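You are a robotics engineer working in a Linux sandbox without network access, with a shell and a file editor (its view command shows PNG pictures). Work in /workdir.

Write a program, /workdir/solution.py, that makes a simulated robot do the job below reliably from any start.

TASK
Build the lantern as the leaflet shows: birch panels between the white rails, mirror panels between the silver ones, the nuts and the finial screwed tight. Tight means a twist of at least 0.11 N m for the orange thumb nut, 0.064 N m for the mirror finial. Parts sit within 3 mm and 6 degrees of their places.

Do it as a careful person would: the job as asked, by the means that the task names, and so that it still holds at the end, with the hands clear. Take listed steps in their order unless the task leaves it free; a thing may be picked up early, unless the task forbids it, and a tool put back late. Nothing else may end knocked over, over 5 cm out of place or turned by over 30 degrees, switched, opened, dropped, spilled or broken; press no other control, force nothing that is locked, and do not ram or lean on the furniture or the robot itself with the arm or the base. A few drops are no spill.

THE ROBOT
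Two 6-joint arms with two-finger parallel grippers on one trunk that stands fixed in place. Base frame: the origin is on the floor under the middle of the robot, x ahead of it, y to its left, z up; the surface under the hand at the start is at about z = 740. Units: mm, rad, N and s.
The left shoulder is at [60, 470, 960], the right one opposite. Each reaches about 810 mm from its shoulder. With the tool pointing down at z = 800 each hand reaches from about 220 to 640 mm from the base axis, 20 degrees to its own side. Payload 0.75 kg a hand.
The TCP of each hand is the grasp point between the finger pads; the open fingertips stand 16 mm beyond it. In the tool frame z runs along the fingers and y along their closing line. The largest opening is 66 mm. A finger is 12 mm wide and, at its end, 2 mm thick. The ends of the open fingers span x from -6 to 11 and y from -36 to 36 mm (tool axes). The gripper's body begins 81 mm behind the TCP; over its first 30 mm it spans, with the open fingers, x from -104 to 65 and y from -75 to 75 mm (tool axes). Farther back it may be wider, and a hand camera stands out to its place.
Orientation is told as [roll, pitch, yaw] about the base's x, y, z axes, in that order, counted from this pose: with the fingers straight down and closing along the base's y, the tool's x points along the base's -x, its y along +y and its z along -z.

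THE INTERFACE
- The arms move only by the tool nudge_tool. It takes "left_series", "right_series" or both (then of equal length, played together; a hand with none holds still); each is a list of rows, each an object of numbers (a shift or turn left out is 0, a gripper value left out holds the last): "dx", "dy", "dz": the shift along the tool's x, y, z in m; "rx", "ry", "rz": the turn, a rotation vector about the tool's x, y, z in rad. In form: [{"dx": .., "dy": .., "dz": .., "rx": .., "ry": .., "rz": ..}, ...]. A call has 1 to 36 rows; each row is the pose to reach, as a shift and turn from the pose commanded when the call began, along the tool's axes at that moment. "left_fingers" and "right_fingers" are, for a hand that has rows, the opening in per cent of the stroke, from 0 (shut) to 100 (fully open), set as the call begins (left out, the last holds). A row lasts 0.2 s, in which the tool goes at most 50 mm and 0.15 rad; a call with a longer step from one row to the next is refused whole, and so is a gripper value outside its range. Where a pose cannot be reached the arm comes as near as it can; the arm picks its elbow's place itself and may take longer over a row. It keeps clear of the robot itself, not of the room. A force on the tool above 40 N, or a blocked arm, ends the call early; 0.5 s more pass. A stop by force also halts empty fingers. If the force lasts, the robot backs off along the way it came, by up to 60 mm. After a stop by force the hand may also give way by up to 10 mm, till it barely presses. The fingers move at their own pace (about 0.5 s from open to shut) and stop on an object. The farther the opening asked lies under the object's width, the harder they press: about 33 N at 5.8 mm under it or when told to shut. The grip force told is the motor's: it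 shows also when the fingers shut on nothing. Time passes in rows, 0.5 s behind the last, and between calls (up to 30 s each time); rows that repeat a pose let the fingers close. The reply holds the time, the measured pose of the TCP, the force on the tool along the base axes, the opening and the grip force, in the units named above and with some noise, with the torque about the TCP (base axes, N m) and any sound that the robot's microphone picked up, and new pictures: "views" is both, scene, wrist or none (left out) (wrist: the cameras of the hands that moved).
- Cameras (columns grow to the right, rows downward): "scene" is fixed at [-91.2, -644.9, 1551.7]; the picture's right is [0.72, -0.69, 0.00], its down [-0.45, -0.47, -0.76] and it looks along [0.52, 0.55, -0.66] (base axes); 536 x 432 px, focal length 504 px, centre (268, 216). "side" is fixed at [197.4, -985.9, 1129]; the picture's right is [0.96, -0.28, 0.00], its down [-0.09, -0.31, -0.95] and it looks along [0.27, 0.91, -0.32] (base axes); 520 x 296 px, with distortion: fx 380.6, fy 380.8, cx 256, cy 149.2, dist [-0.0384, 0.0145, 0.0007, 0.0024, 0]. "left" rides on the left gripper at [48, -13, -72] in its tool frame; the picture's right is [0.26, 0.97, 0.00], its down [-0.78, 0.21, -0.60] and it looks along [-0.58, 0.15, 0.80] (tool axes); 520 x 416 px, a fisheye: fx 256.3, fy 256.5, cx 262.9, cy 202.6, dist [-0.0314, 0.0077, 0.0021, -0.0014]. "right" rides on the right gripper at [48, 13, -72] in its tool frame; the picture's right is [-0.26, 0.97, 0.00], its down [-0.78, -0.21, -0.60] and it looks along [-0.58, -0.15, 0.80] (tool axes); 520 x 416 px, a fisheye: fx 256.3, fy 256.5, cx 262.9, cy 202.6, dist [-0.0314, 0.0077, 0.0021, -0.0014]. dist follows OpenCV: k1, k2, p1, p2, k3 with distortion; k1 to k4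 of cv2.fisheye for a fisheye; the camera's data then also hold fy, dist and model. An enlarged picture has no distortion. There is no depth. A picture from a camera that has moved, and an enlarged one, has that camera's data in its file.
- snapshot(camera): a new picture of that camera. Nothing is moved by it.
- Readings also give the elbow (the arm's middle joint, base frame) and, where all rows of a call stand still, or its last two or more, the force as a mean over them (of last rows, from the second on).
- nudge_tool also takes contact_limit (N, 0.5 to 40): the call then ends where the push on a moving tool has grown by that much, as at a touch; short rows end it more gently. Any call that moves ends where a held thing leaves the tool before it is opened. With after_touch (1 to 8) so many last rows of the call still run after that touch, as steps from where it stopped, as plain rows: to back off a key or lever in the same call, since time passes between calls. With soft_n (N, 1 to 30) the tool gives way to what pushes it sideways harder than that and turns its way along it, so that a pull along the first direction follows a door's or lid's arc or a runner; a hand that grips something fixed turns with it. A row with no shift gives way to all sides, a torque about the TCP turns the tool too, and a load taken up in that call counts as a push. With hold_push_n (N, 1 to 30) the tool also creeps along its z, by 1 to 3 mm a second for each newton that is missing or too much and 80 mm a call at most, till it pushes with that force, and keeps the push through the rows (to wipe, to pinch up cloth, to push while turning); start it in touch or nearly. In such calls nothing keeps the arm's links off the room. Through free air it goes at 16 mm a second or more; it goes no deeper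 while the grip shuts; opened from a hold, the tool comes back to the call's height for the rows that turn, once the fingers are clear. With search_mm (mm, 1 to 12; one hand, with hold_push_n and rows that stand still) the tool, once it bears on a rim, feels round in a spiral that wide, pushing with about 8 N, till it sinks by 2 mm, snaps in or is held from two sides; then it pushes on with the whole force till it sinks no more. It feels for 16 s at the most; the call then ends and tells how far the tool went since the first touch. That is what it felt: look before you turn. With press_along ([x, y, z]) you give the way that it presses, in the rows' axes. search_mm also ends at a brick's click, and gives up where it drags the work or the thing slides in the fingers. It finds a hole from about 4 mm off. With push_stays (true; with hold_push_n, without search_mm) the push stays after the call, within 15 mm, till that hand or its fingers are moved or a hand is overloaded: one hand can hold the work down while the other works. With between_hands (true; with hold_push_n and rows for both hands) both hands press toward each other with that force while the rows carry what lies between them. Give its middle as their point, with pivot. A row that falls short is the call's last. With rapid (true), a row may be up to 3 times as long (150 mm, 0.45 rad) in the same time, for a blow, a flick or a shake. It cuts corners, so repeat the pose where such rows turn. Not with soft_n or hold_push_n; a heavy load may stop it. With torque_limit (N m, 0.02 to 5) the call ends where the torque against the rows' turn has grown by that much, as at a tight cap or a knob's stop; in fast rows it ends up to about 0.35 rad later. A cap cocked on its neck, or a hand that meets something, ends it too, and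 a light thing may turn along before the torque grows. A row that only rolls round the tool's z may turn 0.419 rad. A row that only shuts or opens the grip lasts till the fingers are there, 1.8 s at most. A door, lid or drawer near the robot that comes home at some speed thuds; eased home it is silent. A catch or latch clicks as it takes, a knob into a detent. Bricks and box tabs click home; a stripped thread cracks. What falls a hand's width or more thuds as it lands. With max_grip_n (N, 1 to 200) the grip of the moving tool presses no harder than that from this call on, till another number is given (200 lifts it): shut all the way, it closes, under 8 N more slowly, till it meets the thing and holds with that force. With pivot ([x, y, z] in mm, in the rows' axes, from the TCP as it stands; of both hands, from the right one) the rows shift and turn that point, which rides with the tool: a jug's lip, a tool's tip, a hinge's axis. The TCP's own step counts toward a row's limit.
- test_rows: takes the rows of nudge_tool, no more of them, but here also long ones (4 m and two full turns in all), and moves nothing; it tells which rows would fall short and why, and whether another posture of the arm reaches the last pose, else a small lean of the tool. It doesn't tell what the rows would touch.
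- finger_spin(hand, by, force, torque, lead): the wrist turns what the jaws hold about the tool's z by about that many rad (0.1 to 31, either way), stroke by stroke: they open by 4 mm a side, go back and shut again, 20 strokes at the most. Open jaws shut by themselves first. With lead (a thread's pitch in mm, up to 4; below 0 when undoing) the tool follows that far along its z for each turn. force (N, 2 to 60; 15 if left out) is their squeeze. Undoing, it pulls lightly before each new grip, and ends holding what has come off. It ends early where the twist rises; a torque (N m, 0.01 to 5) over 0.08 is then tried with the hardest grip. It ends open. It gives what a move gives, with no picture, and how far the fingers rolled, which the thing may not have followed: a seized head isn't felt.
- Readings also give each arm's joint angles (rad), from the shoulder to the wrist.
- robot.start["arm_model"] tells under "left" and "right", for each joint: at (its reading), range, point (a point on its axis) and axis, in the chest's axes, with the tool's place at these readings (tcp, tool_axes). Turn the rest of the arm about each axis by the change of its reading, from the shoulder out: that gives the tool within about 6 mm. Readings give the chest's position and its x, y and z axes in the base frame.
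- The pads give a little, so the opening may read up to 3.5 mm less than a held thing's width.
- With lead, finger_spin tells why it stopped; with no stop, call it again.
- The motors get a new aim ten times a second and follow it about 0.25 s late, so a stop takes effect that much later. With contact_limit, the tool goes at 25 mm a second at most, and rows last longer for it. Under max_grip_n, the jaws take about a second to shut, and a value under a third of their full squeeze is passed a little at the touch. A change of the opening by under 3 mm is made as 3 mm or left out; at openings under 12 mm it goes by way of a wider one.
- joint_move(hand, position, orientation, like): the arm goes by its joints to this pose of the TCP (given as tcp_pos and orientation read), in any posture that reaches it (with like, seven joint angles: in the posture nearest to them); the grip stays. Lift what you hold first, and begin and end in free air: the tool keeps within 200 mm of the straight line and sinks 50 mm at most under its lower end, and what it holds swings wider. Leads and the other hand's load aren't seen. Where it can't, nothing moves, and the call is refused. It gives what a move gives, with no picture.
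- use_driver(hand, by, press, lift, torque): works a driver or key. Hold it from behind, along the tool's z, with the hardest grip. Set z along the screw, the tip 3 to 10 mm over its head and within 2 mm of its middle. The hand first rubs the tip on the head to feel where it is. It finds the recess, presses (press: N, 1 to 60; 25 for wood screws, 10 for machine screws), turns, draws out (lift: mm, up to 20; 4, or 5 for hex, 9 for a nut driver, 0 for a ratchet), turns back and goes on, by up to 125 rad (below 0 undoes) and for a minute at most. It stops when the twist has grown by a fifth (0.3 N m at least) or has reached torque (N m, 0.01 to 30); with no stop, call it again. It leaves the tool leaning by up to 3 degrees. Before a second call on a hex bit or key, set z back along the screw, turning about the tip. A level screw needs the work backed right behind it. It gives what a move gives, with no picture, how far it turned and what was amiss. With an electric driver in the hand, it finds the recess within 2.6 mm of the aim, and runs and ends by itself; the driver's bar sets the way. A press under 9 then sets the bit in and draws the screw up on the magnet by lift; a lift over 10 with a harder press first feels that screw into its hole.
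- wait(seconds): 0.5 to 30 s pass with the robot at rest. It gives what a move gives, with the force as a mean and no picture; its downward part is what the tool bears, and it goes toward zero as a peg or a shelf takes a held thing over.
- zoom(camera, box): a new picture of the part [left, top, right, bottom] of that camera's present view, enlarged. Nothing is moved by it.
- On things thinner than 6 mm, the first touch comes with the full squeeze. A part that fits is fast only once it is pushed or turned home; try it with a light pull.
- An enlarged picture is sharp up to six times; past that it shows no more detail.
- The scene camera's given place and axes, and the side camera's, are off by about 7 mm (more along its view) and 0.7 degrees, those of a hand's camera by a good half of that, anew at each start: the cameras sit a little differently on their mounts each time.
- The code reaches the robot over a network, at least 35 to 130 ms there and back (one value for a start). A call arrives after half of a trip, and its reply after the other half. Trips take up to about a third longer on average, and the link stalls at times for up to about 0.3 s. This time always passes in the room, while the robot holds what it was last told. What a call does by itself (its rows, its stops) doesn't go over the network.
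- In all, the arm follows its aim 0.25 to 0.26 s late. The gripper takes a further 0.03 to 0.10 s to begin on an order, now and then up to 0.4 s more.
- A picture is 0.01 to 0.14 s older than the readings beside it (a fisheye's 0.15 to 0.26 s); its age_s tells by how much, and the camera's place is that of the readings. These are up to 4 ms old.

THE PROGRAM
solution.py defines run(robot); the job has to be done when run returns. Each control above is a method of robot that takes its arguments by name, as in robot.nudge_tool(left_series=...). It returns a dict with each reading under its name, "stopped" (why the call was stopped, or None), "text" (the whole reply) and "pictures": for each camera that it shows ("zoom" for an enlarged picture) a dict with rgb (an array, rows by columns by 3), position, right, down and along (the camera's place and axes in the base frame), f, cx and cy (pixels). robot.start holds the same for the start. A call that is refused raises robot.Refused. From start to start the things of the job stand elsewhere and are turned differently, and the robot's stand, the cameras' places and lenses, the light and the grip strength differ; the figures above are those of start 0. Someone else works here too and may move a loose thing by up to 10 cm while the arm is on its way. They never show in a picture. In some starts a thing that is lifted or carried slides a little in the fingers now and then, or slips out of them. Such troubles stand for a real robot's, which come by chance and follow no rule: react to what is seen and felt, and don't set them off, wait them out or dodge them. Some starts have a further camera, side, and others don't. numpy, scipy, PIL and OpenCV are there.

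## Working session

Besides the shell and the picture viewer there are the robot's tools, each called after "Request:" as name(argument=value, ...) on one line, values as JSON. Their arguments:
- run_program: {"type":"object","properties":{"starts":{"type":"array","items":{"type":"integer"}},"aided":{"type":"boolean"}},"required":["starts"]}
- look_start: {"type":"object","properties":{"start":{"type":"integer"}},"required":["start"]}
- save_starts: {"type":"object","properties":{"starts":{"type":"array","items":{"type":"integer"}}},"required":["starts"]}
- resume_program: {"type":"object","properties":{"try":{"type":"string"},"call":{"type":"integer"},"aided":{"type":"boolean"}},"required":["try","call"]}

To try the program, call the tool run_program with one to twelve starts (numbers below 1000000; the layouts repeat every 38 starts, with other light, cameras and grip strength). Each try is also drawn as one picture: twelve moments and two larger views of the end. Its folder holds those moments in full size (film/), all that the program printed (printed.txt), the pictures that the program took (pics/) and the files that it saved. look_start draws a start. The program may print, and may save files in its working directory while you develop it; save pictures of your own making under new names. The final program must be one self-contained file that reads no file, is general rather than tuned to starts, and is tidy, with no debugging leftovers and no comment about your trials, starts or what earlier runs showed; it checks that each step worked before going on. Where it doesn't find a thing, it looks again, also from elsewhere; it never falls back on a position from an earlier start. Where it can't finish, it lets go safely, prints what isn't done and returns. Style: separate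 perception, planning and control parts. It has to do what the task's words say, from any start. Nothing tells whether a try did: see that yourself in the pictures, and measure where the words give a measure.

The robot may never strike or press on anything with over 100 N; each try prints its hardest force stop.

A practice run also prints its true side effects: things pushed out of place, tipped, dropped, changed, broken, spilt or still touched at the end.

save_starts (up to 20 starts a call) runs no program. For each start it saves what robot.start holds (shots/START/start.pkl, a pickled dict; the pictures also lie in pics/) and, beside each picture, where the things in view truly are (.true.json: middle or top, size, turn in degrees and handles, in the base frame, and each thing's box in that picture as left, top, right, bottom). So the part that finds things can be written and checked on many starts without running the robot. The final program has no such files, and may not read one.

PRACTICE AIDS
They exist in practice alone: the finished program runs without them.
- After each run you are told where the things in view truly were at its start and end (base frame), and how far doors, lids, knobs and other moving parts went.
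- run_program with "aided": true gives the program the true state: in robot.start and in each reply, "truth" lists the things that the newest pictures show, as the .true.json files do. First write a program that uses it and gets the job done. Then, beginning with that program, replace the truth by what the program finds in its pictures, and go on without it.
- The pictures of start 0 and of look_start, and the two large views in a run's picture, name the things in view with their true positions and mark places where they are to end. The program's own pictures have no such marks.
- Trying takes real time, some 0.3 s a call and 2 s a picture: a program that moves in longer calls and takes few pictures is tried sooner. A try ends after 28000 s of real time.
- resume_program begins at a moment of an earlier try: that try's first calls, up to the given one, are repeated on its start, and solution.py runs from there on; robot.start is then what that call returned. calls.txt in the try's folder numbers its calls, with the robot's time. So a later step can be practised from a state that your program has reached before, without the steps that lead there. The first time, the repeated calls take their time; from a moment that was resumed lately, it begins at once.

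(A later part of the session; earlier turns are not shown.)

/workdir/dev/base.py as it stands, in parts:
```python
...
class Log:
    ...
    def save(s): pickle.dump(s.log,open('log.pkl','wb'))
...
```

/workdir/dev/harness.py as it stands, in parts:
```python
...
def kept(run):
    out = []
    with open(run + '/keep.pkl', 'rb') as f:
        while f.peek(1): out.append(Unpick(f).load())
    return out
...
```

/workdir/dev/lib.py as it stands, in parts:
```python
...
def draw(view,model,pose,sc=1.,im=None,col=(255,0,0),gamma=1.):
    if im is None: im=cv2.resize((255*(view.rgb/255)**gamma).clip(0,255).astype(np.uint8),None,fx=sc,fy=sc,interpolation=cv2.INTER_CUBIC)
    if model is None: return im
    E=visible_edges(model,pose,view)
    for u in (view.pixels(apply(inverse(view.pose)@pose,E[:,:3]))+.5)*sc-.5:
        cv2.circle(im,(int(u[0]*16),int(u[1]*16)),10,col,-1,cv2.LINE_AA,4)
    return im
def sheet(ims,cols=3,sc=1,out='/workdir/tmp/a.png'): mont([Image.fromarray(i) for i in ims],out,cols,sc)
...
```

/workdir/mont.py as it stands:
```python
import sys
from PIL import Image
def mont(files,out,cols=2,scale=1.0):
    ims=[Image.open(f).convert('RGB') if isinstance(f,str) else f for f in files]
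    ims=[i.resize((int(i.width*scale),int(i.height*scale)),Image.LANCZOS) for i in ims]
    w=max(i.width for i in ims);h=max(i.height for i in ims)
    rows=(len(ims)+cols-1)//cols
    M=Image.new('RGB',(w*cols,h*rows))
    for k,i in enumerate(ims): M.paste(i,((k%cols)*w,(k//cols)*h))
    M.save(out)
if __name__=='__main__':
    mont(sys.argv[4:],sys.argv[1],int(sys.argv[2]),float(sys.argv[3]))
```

Request:
run_program(starts=[0,38,76,114])

```text
start 0: the program ran to its end; ended at 21 s after 24 calls; force stops 0; side effects: none; picture: runs/009_start0/film.png
truly, at the start (base frame, mm): battery candle middle [299.0, -51.0, 787.0], turned 45.0 degrees; silver post middle [315.0, 135.0, 797.0], turned -90.0 degrees; birch panel middle [470.0, 145.0, 797.0], turned -90.0 degrees; silver post middle [315.0, 215.0, 797.0], turned -90.0 degrees; mirror panel middle [555.0, 185.0, 797.0], turned -90.0 degrees; silver post middle [315.0, 295.0, 797.0], turned -90.0 degrees; birch panel middle [470.0, 235.0, 797.0], turned -90.0 degrees; silver post middle [375.0, 175.0, 797.0], turned -90.0 degrees; mirror panel middle [555.0, 275.0, 797.0], turned -90.0 degrees; silver post middle [375.0, 255.0, 797.0], turned -90.0 degrees; birch panel middle [470.0, 325.0, 797.0], turned -90.0 degrees; silver post middle [375.0, 335.0, 797.0], turned -90.0 degrees; mirror panel middle [555.0, 365.0, 797.0], turned -90.0 degrees; top frame middle [461.0, -408.0, 754.0], turned 102.0 degrees; lantern roof middle [504.0, -227.0, 774.0], turned -132.0 degrees; orange thumb nut middle [315.0, -255.0, 760.0], turned -90.0 degrees
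truly, at the end (base frame, mm): battery candle middle [299.0, -51.0, 787.0], turned 45.0 degrees; silver post middle [315.0, 135.0, 797.0], turned -90.0 degrees; birch panel middle [470.0, 145.0, 797.0], turned -90.0 degrees; silver post middle [315.0, 215.0, 797.0], turned -90.0 degrees; mirror panel middle [555.0, 185.0, 797.0], turned -90.0 degrees; silver post middle [315.0, 295.0, 797.0], turned -90.0 degrees; birch panel middle [470.0, 235.0, 797.0], turned -90.0 degrees; silver post middle [375.0, 175.0, 797.0], turned -90.0 degrees; mirror panel middle [555.0, 275.0, 797.0], turned -90.0 degrees; silver post middle [375.0, 255.0, 797.0], turned -90.0 degrees; birch panel middle [470.0, 325.0, 797.0], turned -90.0 degrees; silver post middle [375.0, 335.0, 797.0], turned -90.0 degrees; mirror panel middle [555.0, 365.0, 797.0], turned -90.0 degrees; top frame middle [461.0, -408.0, 754.0], turned 102.0 degrees; lantern roof middle [504.0, -227.0, 774.0], turned -132.0 degrees; orange thumb nut middle [315.0, -255.0, 760.0], turned -90.0 degrees

start 38: the program ran to its end; ended at 22 s after 24 calls; force stops 0; side effects: none; picture: runs/009_start38/film.png
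truly, at the start (base frame, mm): battery candle middle [299.0, -51.0, 787.0], turned 45.0 degrees; silver post middle [315.0, 135.0, 797.0], turned -90.0 degrees; birch panel middle [470.0, 145.0, 797.0], turned -90.0 degrees; silver post middle [315.0, 215.0, 797.0], turned -90.0 degrees; mirror panel middle [555.0, 185.0, 797.0], turned -90.0 degrees; silver post middle [315.0, 295.0, 797.0], turned -90.0 degrees; birch panel middle [470.0, 235.0, 797.0], turned -90.0 degrees; silver post middle [375.0, 175.0, 797.0], turned -90.0 degrees; mirror panel middle [555.0, 275.0, 797.0], turned -90.0 degrees; silver post middle [375.0, 255.0, 797.0], turned -90.0 degrees; birch panel middle [470.0, 325.0, 797.0], turned -90.0 degrees; silver post middle [375.0, 335.0, 797.0], turned -90.0 degrees; mirror panel middle [555.0, 365.0, 797.0], turned -90.0 degrees; top frame middle [461.0, -408.0, 754.0], turned 103.0 degrees; lantern roof middle [504.0, -227.0, 774.0], turned -132.0 degrees; orange thumb nut middle [315.0, -255.0, 760.0], turned -90.0 degrees
truly, at the end (base frame, mm): battery candle middle [299.0, -51.0, 787.0], turned 45.0 degrees; silver post middle [315.0, 135.0, 797.0], turned -90.0 degrees; birch panel middle [470.0, 145.0, 797.0], turned -90.0 degrees; silver post middle [315.0, 215.0, 797.0], turned -90.0 degrees; mirror panel middle [555.0, 185.0, 797.0], turned -90.0 degrees; silver post middle [315.0, 295.0, 797.0], turned -90.0 degrees; birch panel middle [470.0, 235.0, 797.0], turned -90.0 degrees; silver post middle [375.0, 175.0, 797.0], turned -90.0 degrees; mirror panel middle [555.0, 275.0, 797.0], turned -90.0 degrees; silver post middle [375.0, 255.0, 797.0], turned -90.0 degrees; birch panel middle [470.0, 325.0, 797.0], turned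 -90.0 degrees; silver post middle [375.0, 335.0, 797.0], turned -90.0 degrees; mirror panel middle [555.0, 365.0, 797.0], turned -90.0 degrees; top frame middle [461.0, -408.0, 754.0], turned 103.0 degrees; lantern roof middle [504.0, -227.0, 774.0], turned -132.0 degrees; orange thumb nut middle [315.0, -255.0, 760.0], turned -90.0 degrees

start 76: the program ran to its end; ended at 26 s after 29 calls; force stops 0; side effects: none; picture: runs/009_start76/film.png
truly, at the start (base frame, mm): battery candle middle [299.0, -51.0, 787.0], turned 45.0 degrees; silver post middle [315.0, 135.0, 797.0], turned -90.0 degrees; birch panel middle [470.0, 145.0, 797.0], turned -90.0 degrees; silver post middle [315.0, 215.0, 797.0], turned -90.0 degrees; mirror panel middle [555.0, 185.0, 797.0], turned -90.0 degrees; silver post middle [315.0, 295.0, 797.0], turned -90.0 degrees; birch panel middle [470.0, 235.0, 797.0], turned -90.0 degrees; silver post middle [375.0, 175.0, 797.0], turned -90.0 degrees; mirror panel middle [555.0, 275.0, 797.0], turned -90.0 degrees; silver post middle [375.0, 255.0, 797.0], turned -90.0 degrees; birch panel middle [470.0, 325.0, 797.0], turned -90.0 degrees; silver post middle [375.0, 335.0, 797.0], turned -90.0 degrees; mirror panel middle [555.0, 365.0, 797.0], turned -90.0 degrees; top frame middle [461.0, -408.0, 754.0], turned 102.0 degrees; lantern roof middle [504.0, -227.0, 774.0], turned -132.0 degrees; orange thumb nut middle [315.0, -255.0, 760.0], turned -90.0 degrees
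truly, at the end (base frame, mm): battery candle middle [299.0, -51.0, 787.0], turned 45.0 degrees; silver post middle [315.0, 135.0, 797.0], turned -90.0 degrees; birch panel middle [470.0, 145.0, 797.0], turned -90.0 degrees; silver post middle [315.0, 215.0, 797.0], turned -90.0 degrees; mirror panel middle [555.0, 185.0, 797.0], turned -90.0 degrees; silver post middle [315.0, 295.0, 797.0], turned -90.0 degrees; birch panel middle [470.0, 235.0, 797.0], turned -90.0 degrees; silver post middle [375.0, 175.0, 797.0], turned -90.0 degrees; mirror panel middle [555.0, 275.0, 797.0], turned -90.0 degrees; silver post middle [375.0, 255.0, 797.0], turned -90.0 degrees; birch panel middle [470.0, 325.0, 797.0], turned -90.0 degrees; silver post middle [375.0, 335.0, 797.0], turned -90.0 degrees; mirror panel middle [555.0, 365.0, 797.0], turned -90.0 degrees; top frame middle [461.0, -408.0, 754.0], turned 102.0 degrees; lantern roof middle [504.0, -227.0, 774.0], turned -132.0 degrees; orange thumb nut middle [315.0, -255.0, 760.0], turned -90.0 degrees

start 114: the program ran to its end; ended at 23 s after 24 calls; force stops 0; side effects: none; picture: runs/009_start114/film.png
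truly, at the start (base frame, mm): battery candle middle [299.0, -51.0, 787.0], turned 45.0 degrees; silver post middle [315.0, 135.0, 797.0], turned -90.0 degrees; birch panel middle [470.0, 145.0, 797.0], turned -90.0 degrees; silver post middle [315.0, 215.0, 797.0], turned -90.0 degrees; mirror panel middle [555.0, 185.0, 797.0], turned -90.0 degrees; silver post middle [315.0, 295.0, 797.0], turned -90.0 degrees; birch panel middle [470.0, 235.0, 797.0], turned -90.0 degrees; silver post middle [375.0, 175.0, 797.0], turned -90.0 degrees; mirror panel middle [555.0, 275.0, 797.0], turned -90.0 degrees; silver post middle [375.0, 255.0, 797.0], turned -90.0 degrees; birch panel middle [470.0, 325.0, 797.0], turned -90.0 degrees; silver post middle [375.0, 335.0, 797.0], turned -90.0 degrees; mirror panel middle [555.0, 365.0, 797.0], turned -90.0 degrees; top frame middle [461.0, -408.0, 754.0], turned 102.0 degrees; lantern roof middle [504.0, -227.0, 774.0], turned -132.0 degrees; orange thumb nut middle [315.0, -255.0, 760.0], turned -90.0 degrees
truly, at the end (base frame, mm): battery candle middle [299.0, -51.0, 787.0], turned 45.0 degrees; silver post middle [315.0, 135.0, 797.0], turned -90.0 degrees; birch panel middle [470.0, 145.0, 797.0], turned -90.0 degrees; silver post middle [315.0, 215.0, 797.0], turned -90.0 degrees; mirror panel middle [555.0, 185.0, 797.0], turned -90.0 degrees; silver post middle [315.0, 295.0, 797.0], turned -90.0 degrees; birch panel middle [470.0, 235.0, 797.0], turned -90.0 degrees; silver post middle [375.0, 175.0, 797.0], turned -90.0 degrees; mirror panel middle [555.0, 275.0, 797.0], turned -90.0 degrees; silver post middle [375.0, 255.0, 797.0], turned -90.0 degrees; birch panel middle [470.0, 325.0, 797.0], turned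 -90.0 degrees; silver post middle [375.0, 335.0, 797.0], turned -90.0 degrees; mirror panel middle [555.0, 365.0, 797.0], turned -90.0 degrees; top frame middle [461.0, -408.0, 754.0], turned 102.0 degrees; lantern roof middle [504.0, -227.0, 774.0], turned -132.0 degrees; orange thumb nut middle [315.0, -255.0, 760.0], turned -90.0 degrees
```

```bash
cd /workdir; for r in runs/009_*; do echo $r; cut -c6- $r/log.txt | head -24 | cut -c1-125; done
```

```text
runs/009_start0
   8.0 j4 1 [-0.68  7.08 12.81 -0.33  4.8   2.  ] [ 8.72 -1.94  5.71] [ 7.32 23.39 -0.51]
   8.8 j4 2 [-0.61  7.19 12.26 -2.29  6.74  2.32] [ 8.78 -2.27  5.65] [ 9.1  24.25 -1.66]
   9.5 j4 3 [-0.51  8.28 10.46 -4.27  7.19  2.31] [ 8.38 -2.38  5.84] [10.22 23.49 -3.16]
  10.2 j4 4 [-0.49  8.34 10.25 -6.27  7.11  2.3 ] [ 8.2  -2.6   5.83] [11.34 22.77 -4.68]
  11.0 j4 5 [-0.42  8.23 10.2  -7.92  6.93  2.22] [ 8.02 -2.75  5.77] [12.15 22.04 -6.04]
  11.7 j4 6 [-0.42  8.53  9.88 -3.08  6.57  5.4 ] [ 8.17 -2.15  5.86] [ 9.26 22.89  0.91]
  12.5 j4 7 [-0.51  8.64 10.44 -5.08  5.16  5.41] [ 8.07 -2.39  6.02] [10.12 21.73 -0.63]
  13.2 j4 8 [-0.51  8.73 10.51 -7.07  5.14  5.42] [ 8.02 -2.66  6.08] [11.34 21.34 -2.16]
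  14.0 j4 9 [-0.42  8.8  10.45 -9.06  5.1   5.43] [ 7.91 -2.85  6.09] [12.44 20.81 -3.72]
  14.7 j4 10 [  0.99   8.92  10.44 -11.13   4.89   9.52] [ 7.98 -2.32  6.08] [12.59 20.34 -2.13]
  15.5 j4 11 [  1.16   8.98  10.4  -13.12   4.79   9.32] [ 7.88 -2.46  6.09] [13.6  19.78 -3.95]
  16.2 j4 12 [-0.13  9.15 10.58  8.8  -0.44 -6.83] [ 8.01 -0.23  6.29] [-0.25 20.73 -2.3 ]
  17.0 j4 13 [-0.17  9.31 10.58  6.97 -0.61 -6.88] [ 7.93 -0.48  6.37] [ 0.84 20.25 -3.74]
  17.7 j4 14 [-0.18  9.4  10.65  4.97 -0.63 -6.87] [ 7.88 -0.74  6.43] [ 2.07 19.88 -5.28]
  18.4 j4 15 [-0.35  9.45 10.64  3.19 -0.1  -6.37] [ 7.88 -1.11  6.46] [ 3.49 19.95 -6.03]
  19.2 j4 16 [-0.35  9.54 10.71  1.19 -0.12 -6.36] [ 7.83 -1.37  6.52] [ 4.71 19.57 -7.57]
  19.9 j4 17 [-0.17  9.37 10.81  0.94  1.71 -4.93] [ 8.15 -1.48  6.44] [ 5.47 21.14 -6.41]
  20.7 j4 18 [-0.42  9.35 10.78  0.3   1.71 -5.36] [ 8.06 -1.7   6.44] [ 6.04 20.9  -7.15]
  21.4 j4 19 [-0.41  9.27 10.71 -1.7   1.73 -5.37] [ 7.9  -1.94  6.39] [ 7.2  20.27 -8.67]
  21.4 END cpu 1.00 wall 30.37
runs/009_start114
   8.2 j6 1 [ -2.08   7.57  14.3    3.81   1.92 -10.76] [ 9.05 -2.13  6.3 ] [ 5.18 23.59 -9.46]
   9.0 j6 2 [-1.94  7.52 14.24  0.62  1.93  1.41] [ 8.86 -2.44  6.25] [ 7.09 22.66  0.16]
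   9.8 j6 3 [-1.94  7.48 14.08 -0.05  1.51  0.99] [ 8.66 -2.49  6.21] [ 7.3  21.9  -0.75]
  10.6 j6 4 [-1.04  7.53 13.9  -1.35  1.66  1.3 ] [ 8.66 -2.16  6.15] [ 7.45 21.66 -2.01]
  11.4 j6 5 [-1.05  8.2  13.37 -1.38  1.63 -0.69] [ 8.66 -2.16  6.37] [ 7.51 21.75 -4.03]
  12.2 j6 6 [-0.86  8.34 13.26 -0.11  1.86 -1.55] [ 8.79 -1.93  6.4 ] [ 6.76 22.31 -4.03]
  12.9 j6 7 [-0.86  8.34 13.26 -0.11  1.86 -3.55] [ 8.78 -1.95  6.4 ] [ 6.79 22.3  -6.03]
  13.7 j6 8 [-0.68  8.38 13.21  0.26  1.61 -5.61] [ 8.77 -1.8   6.4 ] [ 6.36 22.18 -7.91]
  14.7 j6 9 [-0.85  8.41 13.21  0.04  1.27 -7.23] [ 8.68 -1.91  6.43] [ 6.51 21.82 -9.6 ]
  15.5 j6 10 [-1.    8.66 13.2   0.01 -0.34 -9.25] [ 8.45 -1.88  6.56] [  6.06  20.55 -11.58]
  16.3 j6 11 [-1.03  8.65 13.14 -3.5  -0.14  4.02] [ 8.26 -2.34  6.55] [ 8.34 19.68 -1.01]
  17.1 j6 12 [-0.93  8.98 12.54 -3.47  0.06  2.02] [ 8.17 -2.27  6.59] [ 8.28 19.61 -3.01]
  17.9 j6 13 [-1.01  8.98 12.39 -3.49  0.02 -0.  ] [ 8.08 -2.32  6.57] [ 8.32 19.42 -4.97]
  18.6 j6 14 [-1.03  8.98 12.42 -1.54 -0.11 -1.85] [ 8.16 -2.11  6.57] [ 7.19 19.82 -5.29]
  19.4 j6 15 [-0.94  9.04 12.35 -1.52 -0.16 -3.83] [ 8.16 -2.06  6.59] [ 7.11 19.79 -7.33]
  20.2 j6 16 [-0.86  9.02 12.37 -1.17 -0.37 -5.91] [ 8.15 -1.98  6.57] [ 6.78 19.69 -9.18]
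  21.0 j6 17 [-0.69  9.18 12.26 -1.61 -0.47 -6.47] [ 8.14 -1.94  6.62] [  6.9   19.54 -10.19]
  21.8 j6 18 [-0.69  9.18 12.26 -1.61 -0.47 -8.47] [ 8.13 -1.95  6.62] [  6.92  19.53 -12.19]
  22.6 j6 19 [-0.59  8.92 12.5  -7.2  -0.36  6.45] [ 7.86 -2.58  6.54] [10.25 18.02 -1.68]
  22.6 END cpu 1.03 wall 33.22
runs/009_start38
   8.3 z 1 [ -0.51   8.09  -3.67  11.13  11.25 -11.29] [3.83 0.29 3.17] [-0.78 17.35 -3.02]
   9.1 z 2 [-0.36  8.1  -2.14  9.8  13.29 -9.68] [ 4.81 -0.06  3.44] [ 1.07 20.39 -2.73]
   9.9 z 3 [ -0.22   8.32  -3.68  10.4   13.41 -10.34] [4.3  0.19 3.25] [ 0.37 19.4  -2.83]
  10.6 z 4 [-0.72  8.76  0.04 10.17  9.85 -9.17] [ 5.32 -0.15  4.17] [ 0.51 20.01 -2.06]
  11.4 z 5 [-0.64  8.82 -1.38 10.63 11.49 -9.71] [ 5.07 -0.07  3.93] [ 0.52 20.33 -2.1 ]
  12.2 z 6 [ -0.5    8.46  -2.12  11.08  10.84 -10.38] [4.54 0.17 3.62] [-0.35 18.79 -2.35]
  12.9 z 7 [-0.51  8.12 -1.37  9.66 10.69 -9.06] [ 4.65 -0.05  3.59] [ 0.55 18.69 -2.17]
  13.7 z 8 [-0.19  8.72 -0.6  10.49 10.83 -9.35] [5.3  0.14 3.99] [ 0.21 20.37 -2.2 ]
  14.5 z 9 [-0.19  8.87 -1.95 10.6  12.64 -9.81] [5.11 0.11 3.81] [ 0.59 20.91 -2.4 ]
  15.2 z 10 [-0.5   9.11 -0.79 10.4  10.86 -9.49] [ 5.32 -0.05  4.15] [ 0.6  20.53 -2.21]
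  16.0 z 11 [-0.5   9.18 -2.21 10.51 12.69 -9.96] [ 5.08 -0.07  3.92] [ 0.95 20.94 -2.41]
  16.8 z 12 [-0.69  8.58  0.71 10.79  9.98 -9.06] [ 5.62 -0.15  4.17] [ 0.44 20.72 -1.46]
  17.5 z 13 [-0.86  8.84 -0.22 10.9  10.34 -9.53] [ 5.36 -0.2   4.14] [ 0.51 20.41 -1.65]
  18.3 z 14 [ -0.87   8.96  -1.68  11.36  11.9  -10.1 ] [ 5.09 -0.17  3.92] [ 0.57 20.67 -1.67]
  19.1 z 15 [ -0.69   9.96  -3.72  11.82  13.33 -10.62] [4.87 0.01 4.01] [ 0.5  21.11 -1.78]
  19.8 z 16 [ -0.81   9.72  -3.9   12.4   11.59 -10.85] [4.4  0.16 3.88] [-0.5  19.23 -1.41]
  20.6 z 17 [-0.44  9.75 -1.6  11.26 11.47 -9.79] [5.37 0.06 4.28] [ 0.39 21.11 -1.78]
  21.4 z 18 [ -0.45   9.39  -1.84  11.47  12.99 -10.2 ] [ 5.43 -0.03  4.06] [ 0.76 21.98 -1.94]
  22.1 z 19 [ -0.63   9.5   -2.95  11.82  12.91 -10.83] [4.97 0.   3.92] [ 0.45 21.   -2.03]
  22.1 END cpu 1.04 wall 31.64
runs/009_start76
   8.5 z2 1 [-1.55 11.78 -1.99  5.15 13.05 -1.95] [ 5.76 -1.35  5.26] [ 5.63 22.56  1.67]
   9.3 z2 2 [-1.55 11.67 -1.22  4.83 11.19 -1.13] [ 5.69 -1.31  5.34] [ 5.3  21.38  2.18]
  10.1 z2 3 [-1.47 11.68 -2.41  4.91 11.98 -1.5 ] [ 5.36 -1.24  5.11] [ 5.27 20.98  2.  ]
  10.8 z2 4 [-1.21 11.84 -1.49  3.62 12.03  0.15] [ 5.79 -1.35  5.32] [ 6.15 21.75  2.35]
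  11.6 z2 5 [-1.08 11.51 -2.92  5.48 13.42 -2.17] [ 5.43 -1.06  4.89] [ 5.16 21.8   1.66]
  12.4 z2 6 [-0.94 11.5  -3.92  7.54 12.62 -4.41] [ 4.97 -0.62  4.69] [ 3.39 20.62  1.11]
  13.2 z2 7 [-1.16 11.38 -5.02  5.68 11.93 -3.97] [ 4.21 -0.83  4.45] [ 4.09 18.3   0.41]
  14.0 z2 8 [-0.87 10.67 -2.48  2.66 11.11 -1.33] [ 4.8  -1.14  4.53] [ 5.69 18.58  0.22]
  14.7 z2 9 [-1.09 10.46  0.46  4.08 10.19 -2.16] [ 5.9  -1.28  4.93] [ 5.39 20.69  0.32]
  15.5 z2 10 [-0.75 10.35 -5.05  4.18 12.75 -2.66] [ 3.97 -0.85  3.92] [ 4.85 17.66  0.47]
  16.3 z2 11 [-0.69  9.67 -4.11  6.43 12.48 -5.29] [ 4.2  -0.62  3.76] [ 3.58 18.21 -0.41]
  18.7 j5 1 [ -1.28  13.12  10.58  10.51  -0.22 -11.82] [ 9.44 -0.53  8.2 ] [ 0.22 25.11 -6.09]
  19.5 j5 2 [ -1.28  13.12  10.58  10.51  -2.22 -11.82] [ 9.06 -0.36  8.22] [-0.57 23.27 -6.1 ]
  20.2 j5 3 [-0.89 12.94 10.76  6.34  0.91 -0.3 ] [ 9.47 -0.88  8.14] [ 2.91 25.16  1.93]
  21.0 j5 4 [-1.19 12.98 10.59  5.69 -1.   -1.71] [ 8.98 -0.95  8.16] [ 2.71 23.08  0.21]
  21.8 j5 5 [-1.09 13.04 10.53  5.7  -3.04 -1.69] [ 8.6  -0.73  8.19] [ 1.83 21.22  0.17]
  22.6 j5 6 [-1.19 13.06 10.66  5.69 -5.02 -1.7 ] [ 8.27 -0.63  8.25] [ 1.17 19.54  0.19]
  23.3 j5 7 [-0.87 12.88 10.95 -0.22  0.13 -0.12] [ 9.   -1.58  8.19] [ 6.46 22.9  -3.03]
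  24.1 j5 8 [-1.32 13.02 10.8   1.37  2.9   0.  ] [ 9.5  -1.84  8.25] [ 6.96 25.8  -1.39]
  24.9 j5 9 [-1.32 13.02 10.8   1.37  0.9   0.  ] [ 9.12 -1.68  8.27] [ 6.17 23.96 -1.4 ]
  25.6 j5 10 [-1.22 13.   10.67  1.38 -1.13  0.02] [ 8.68 -1.44  8.24] [ 5.26 21.97 -1.42]
  26.4 j5 11 [-1.22 13.   10.67  1.38 -3.13  0.02] [ 8.3  -1.28  8.26] [ 4.48 20.13 -1.43]
  26.4 END cpu 1.07 wall 38.22
```

```bash
cd /workdir
cat > tmp/v1.py <<'EOF'
exec(open('/workdir/dev/lib.py').read())
K={s:kept('/workdir/runs/007_start%d'%s) for s in (0,5,3,14)}
name=sys.argv[1].split(',')
ims=[]
for n in name:
  for s in [int(a) for a in sys.argv[2].split(',')]:
    for e in K[s]:
        if e['tag']=='part' and e['name']==n:
            ims.append(cv2.resize(draw(e['view'],None,None,gamma=.75),(400,400),interpolation=cv2.INTER_AREA)); print(n,s,e['view'].rgb.shape, e['view'].focal[0].round(), e['X'], e['view'].eye)
sheet(ims,5,1)
EOF
python3 tmp/v1.py post,birch,mirror 0
```

```text
post 0 (520, 520, 3) 814.0 [273.4  230.75  48.37] [244.49 254.08 258.89]
post 0 (520, 520, 3) 965.0 [273.4  230.75  48.37] [351.42 318.54 226.6 ]
post 0 (520, 520, 3) 749.0 [273.4  230.75  48.37] [158.68 254.43 226.73]
post 0 (520, 520, 3) 829.0 [273.4  230.75  48.37] [235.1  363.48 211.45]
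post 0 (520, 520, 3) 1031.0 [273.4  230.75  48.37] [319.87 299.14 244.6 ]
birch 0 (520, 520, 3) 808.0 [311.23 143.04  48.37] [282.07 166.7  260.06]
birch 0 (520, 520, 3) 873.0 [311.23 143.04  48.37] [383.77 235.2  227.23]
birch 0 (520, 520, 3) 710.0 [311.23 143.04  48.37] [195.31 160.7  226.01]
birch 0 (520, 520, 3) 803.0 [311.23 143.04  48.37] [263.38 271.07 212.19]
birch 0 (520, 520, 3) 942.0 [311.23 143.04  48.37] [352.96 215.34 244.91]
mirror 0 (520, 520, 3) 864.0 [387.75  88.54  48.37] [356.36 108.49 257.86]
mirror 0 (520, 520, 3) 798.0 [387.75  88.54  48.37] [447.67 188.74 227.74]
mirror 0 (520, 520, 3) 710.0 [387.75  88.54  48.37] [270.29  89.05 226.62]
mirror 0 (520, 520, 3) 872.0 [387.75  88.54  48.37] [324.47 211.13 210.99]
mirror 0 (520, 520, 3) 867.0 [387.75  88.54  48.37] [419.28 165.43 245.2 ]
```

View /workdir/tmp/a.png

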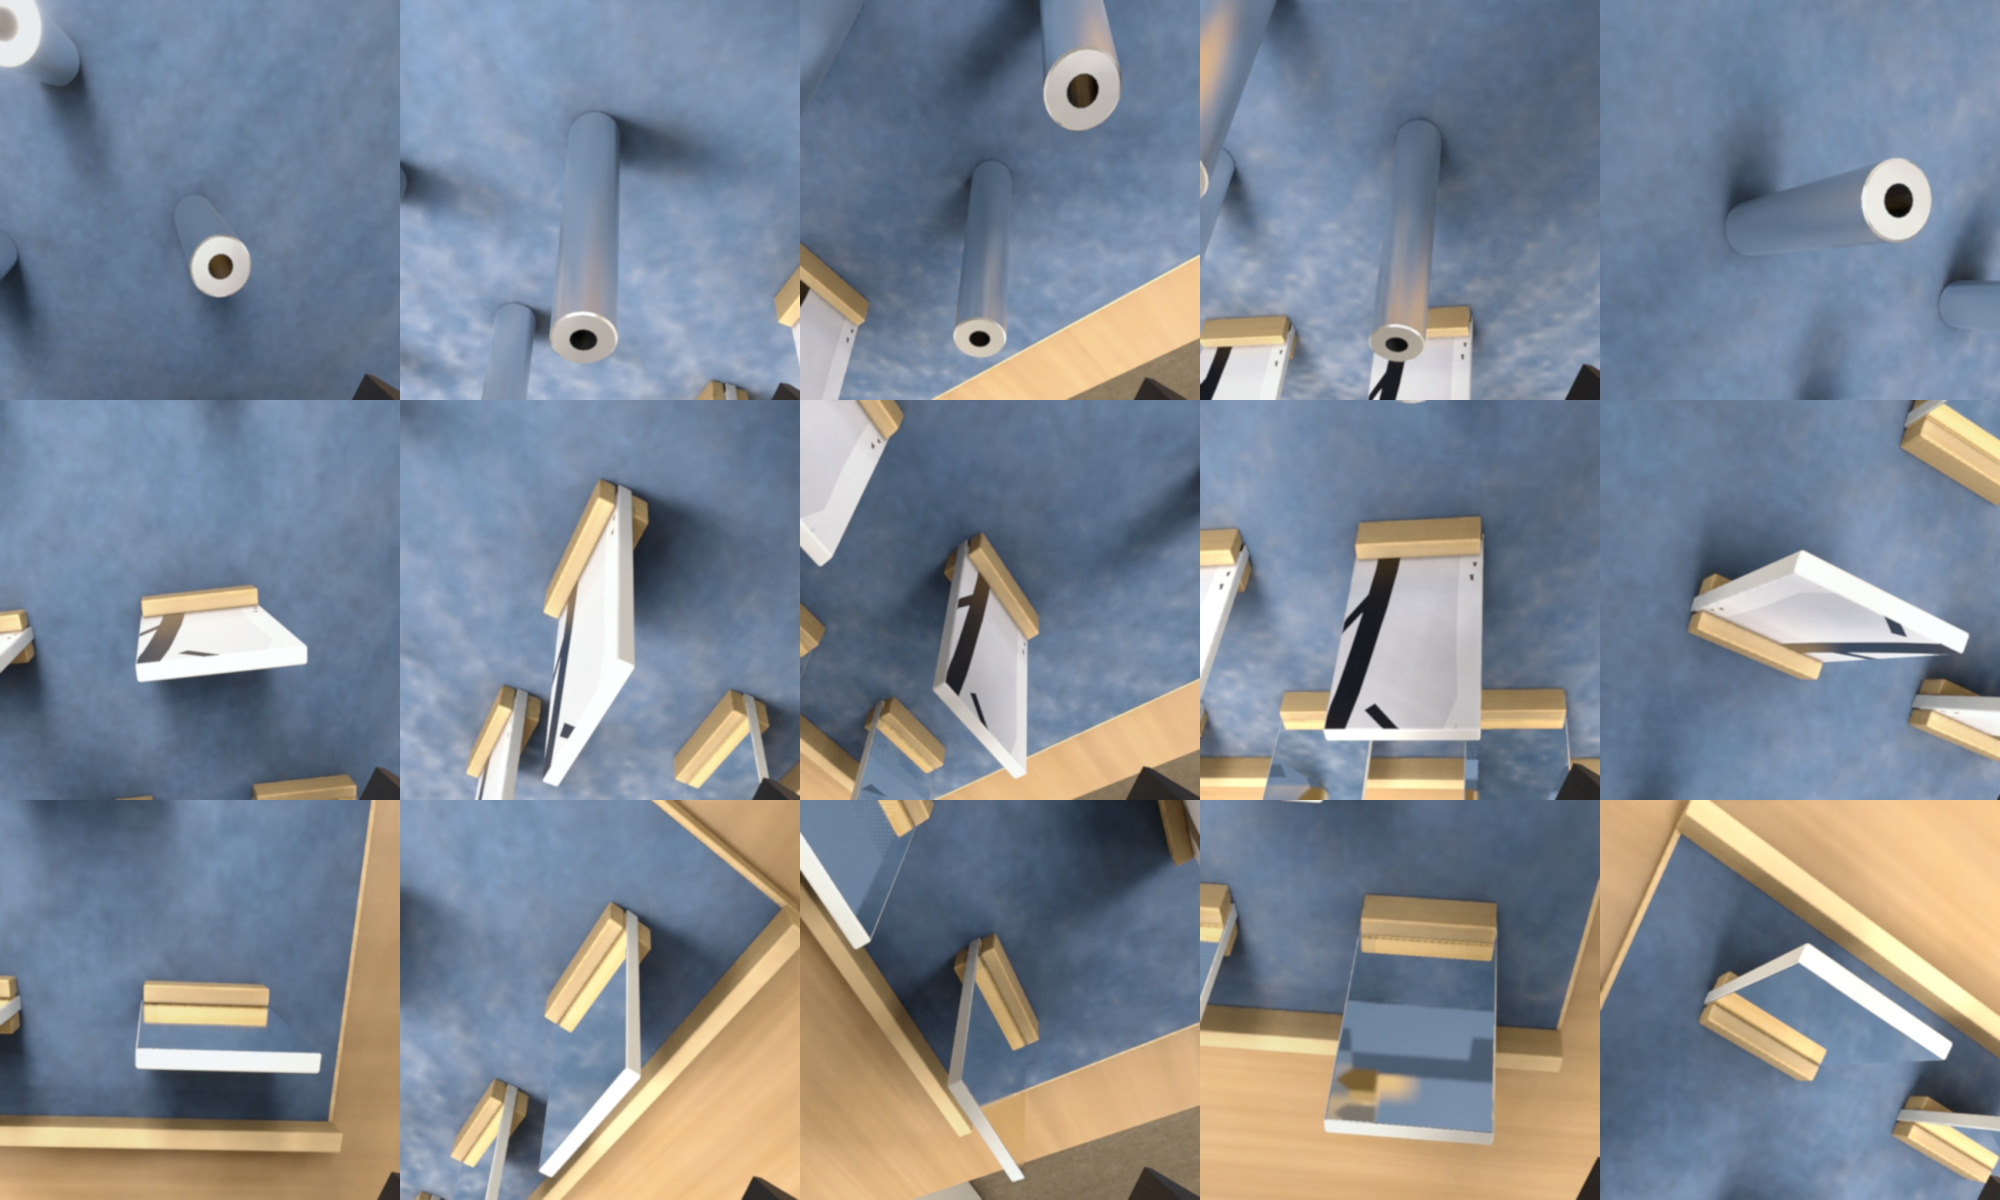

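```bash
cd /workdir; python3 tmp/v1.py candle,roof,frame,nut,finial 0 >/dev/null; python3 -c "
from PIL import Image
i=Image.open('/workdir/tmp/a.png'); i.resize((1750,int(i.height*1750/i.width)),Image.LANCZOS).save('/workdir/tmp/a.png')"
```

```text
(no output)
```

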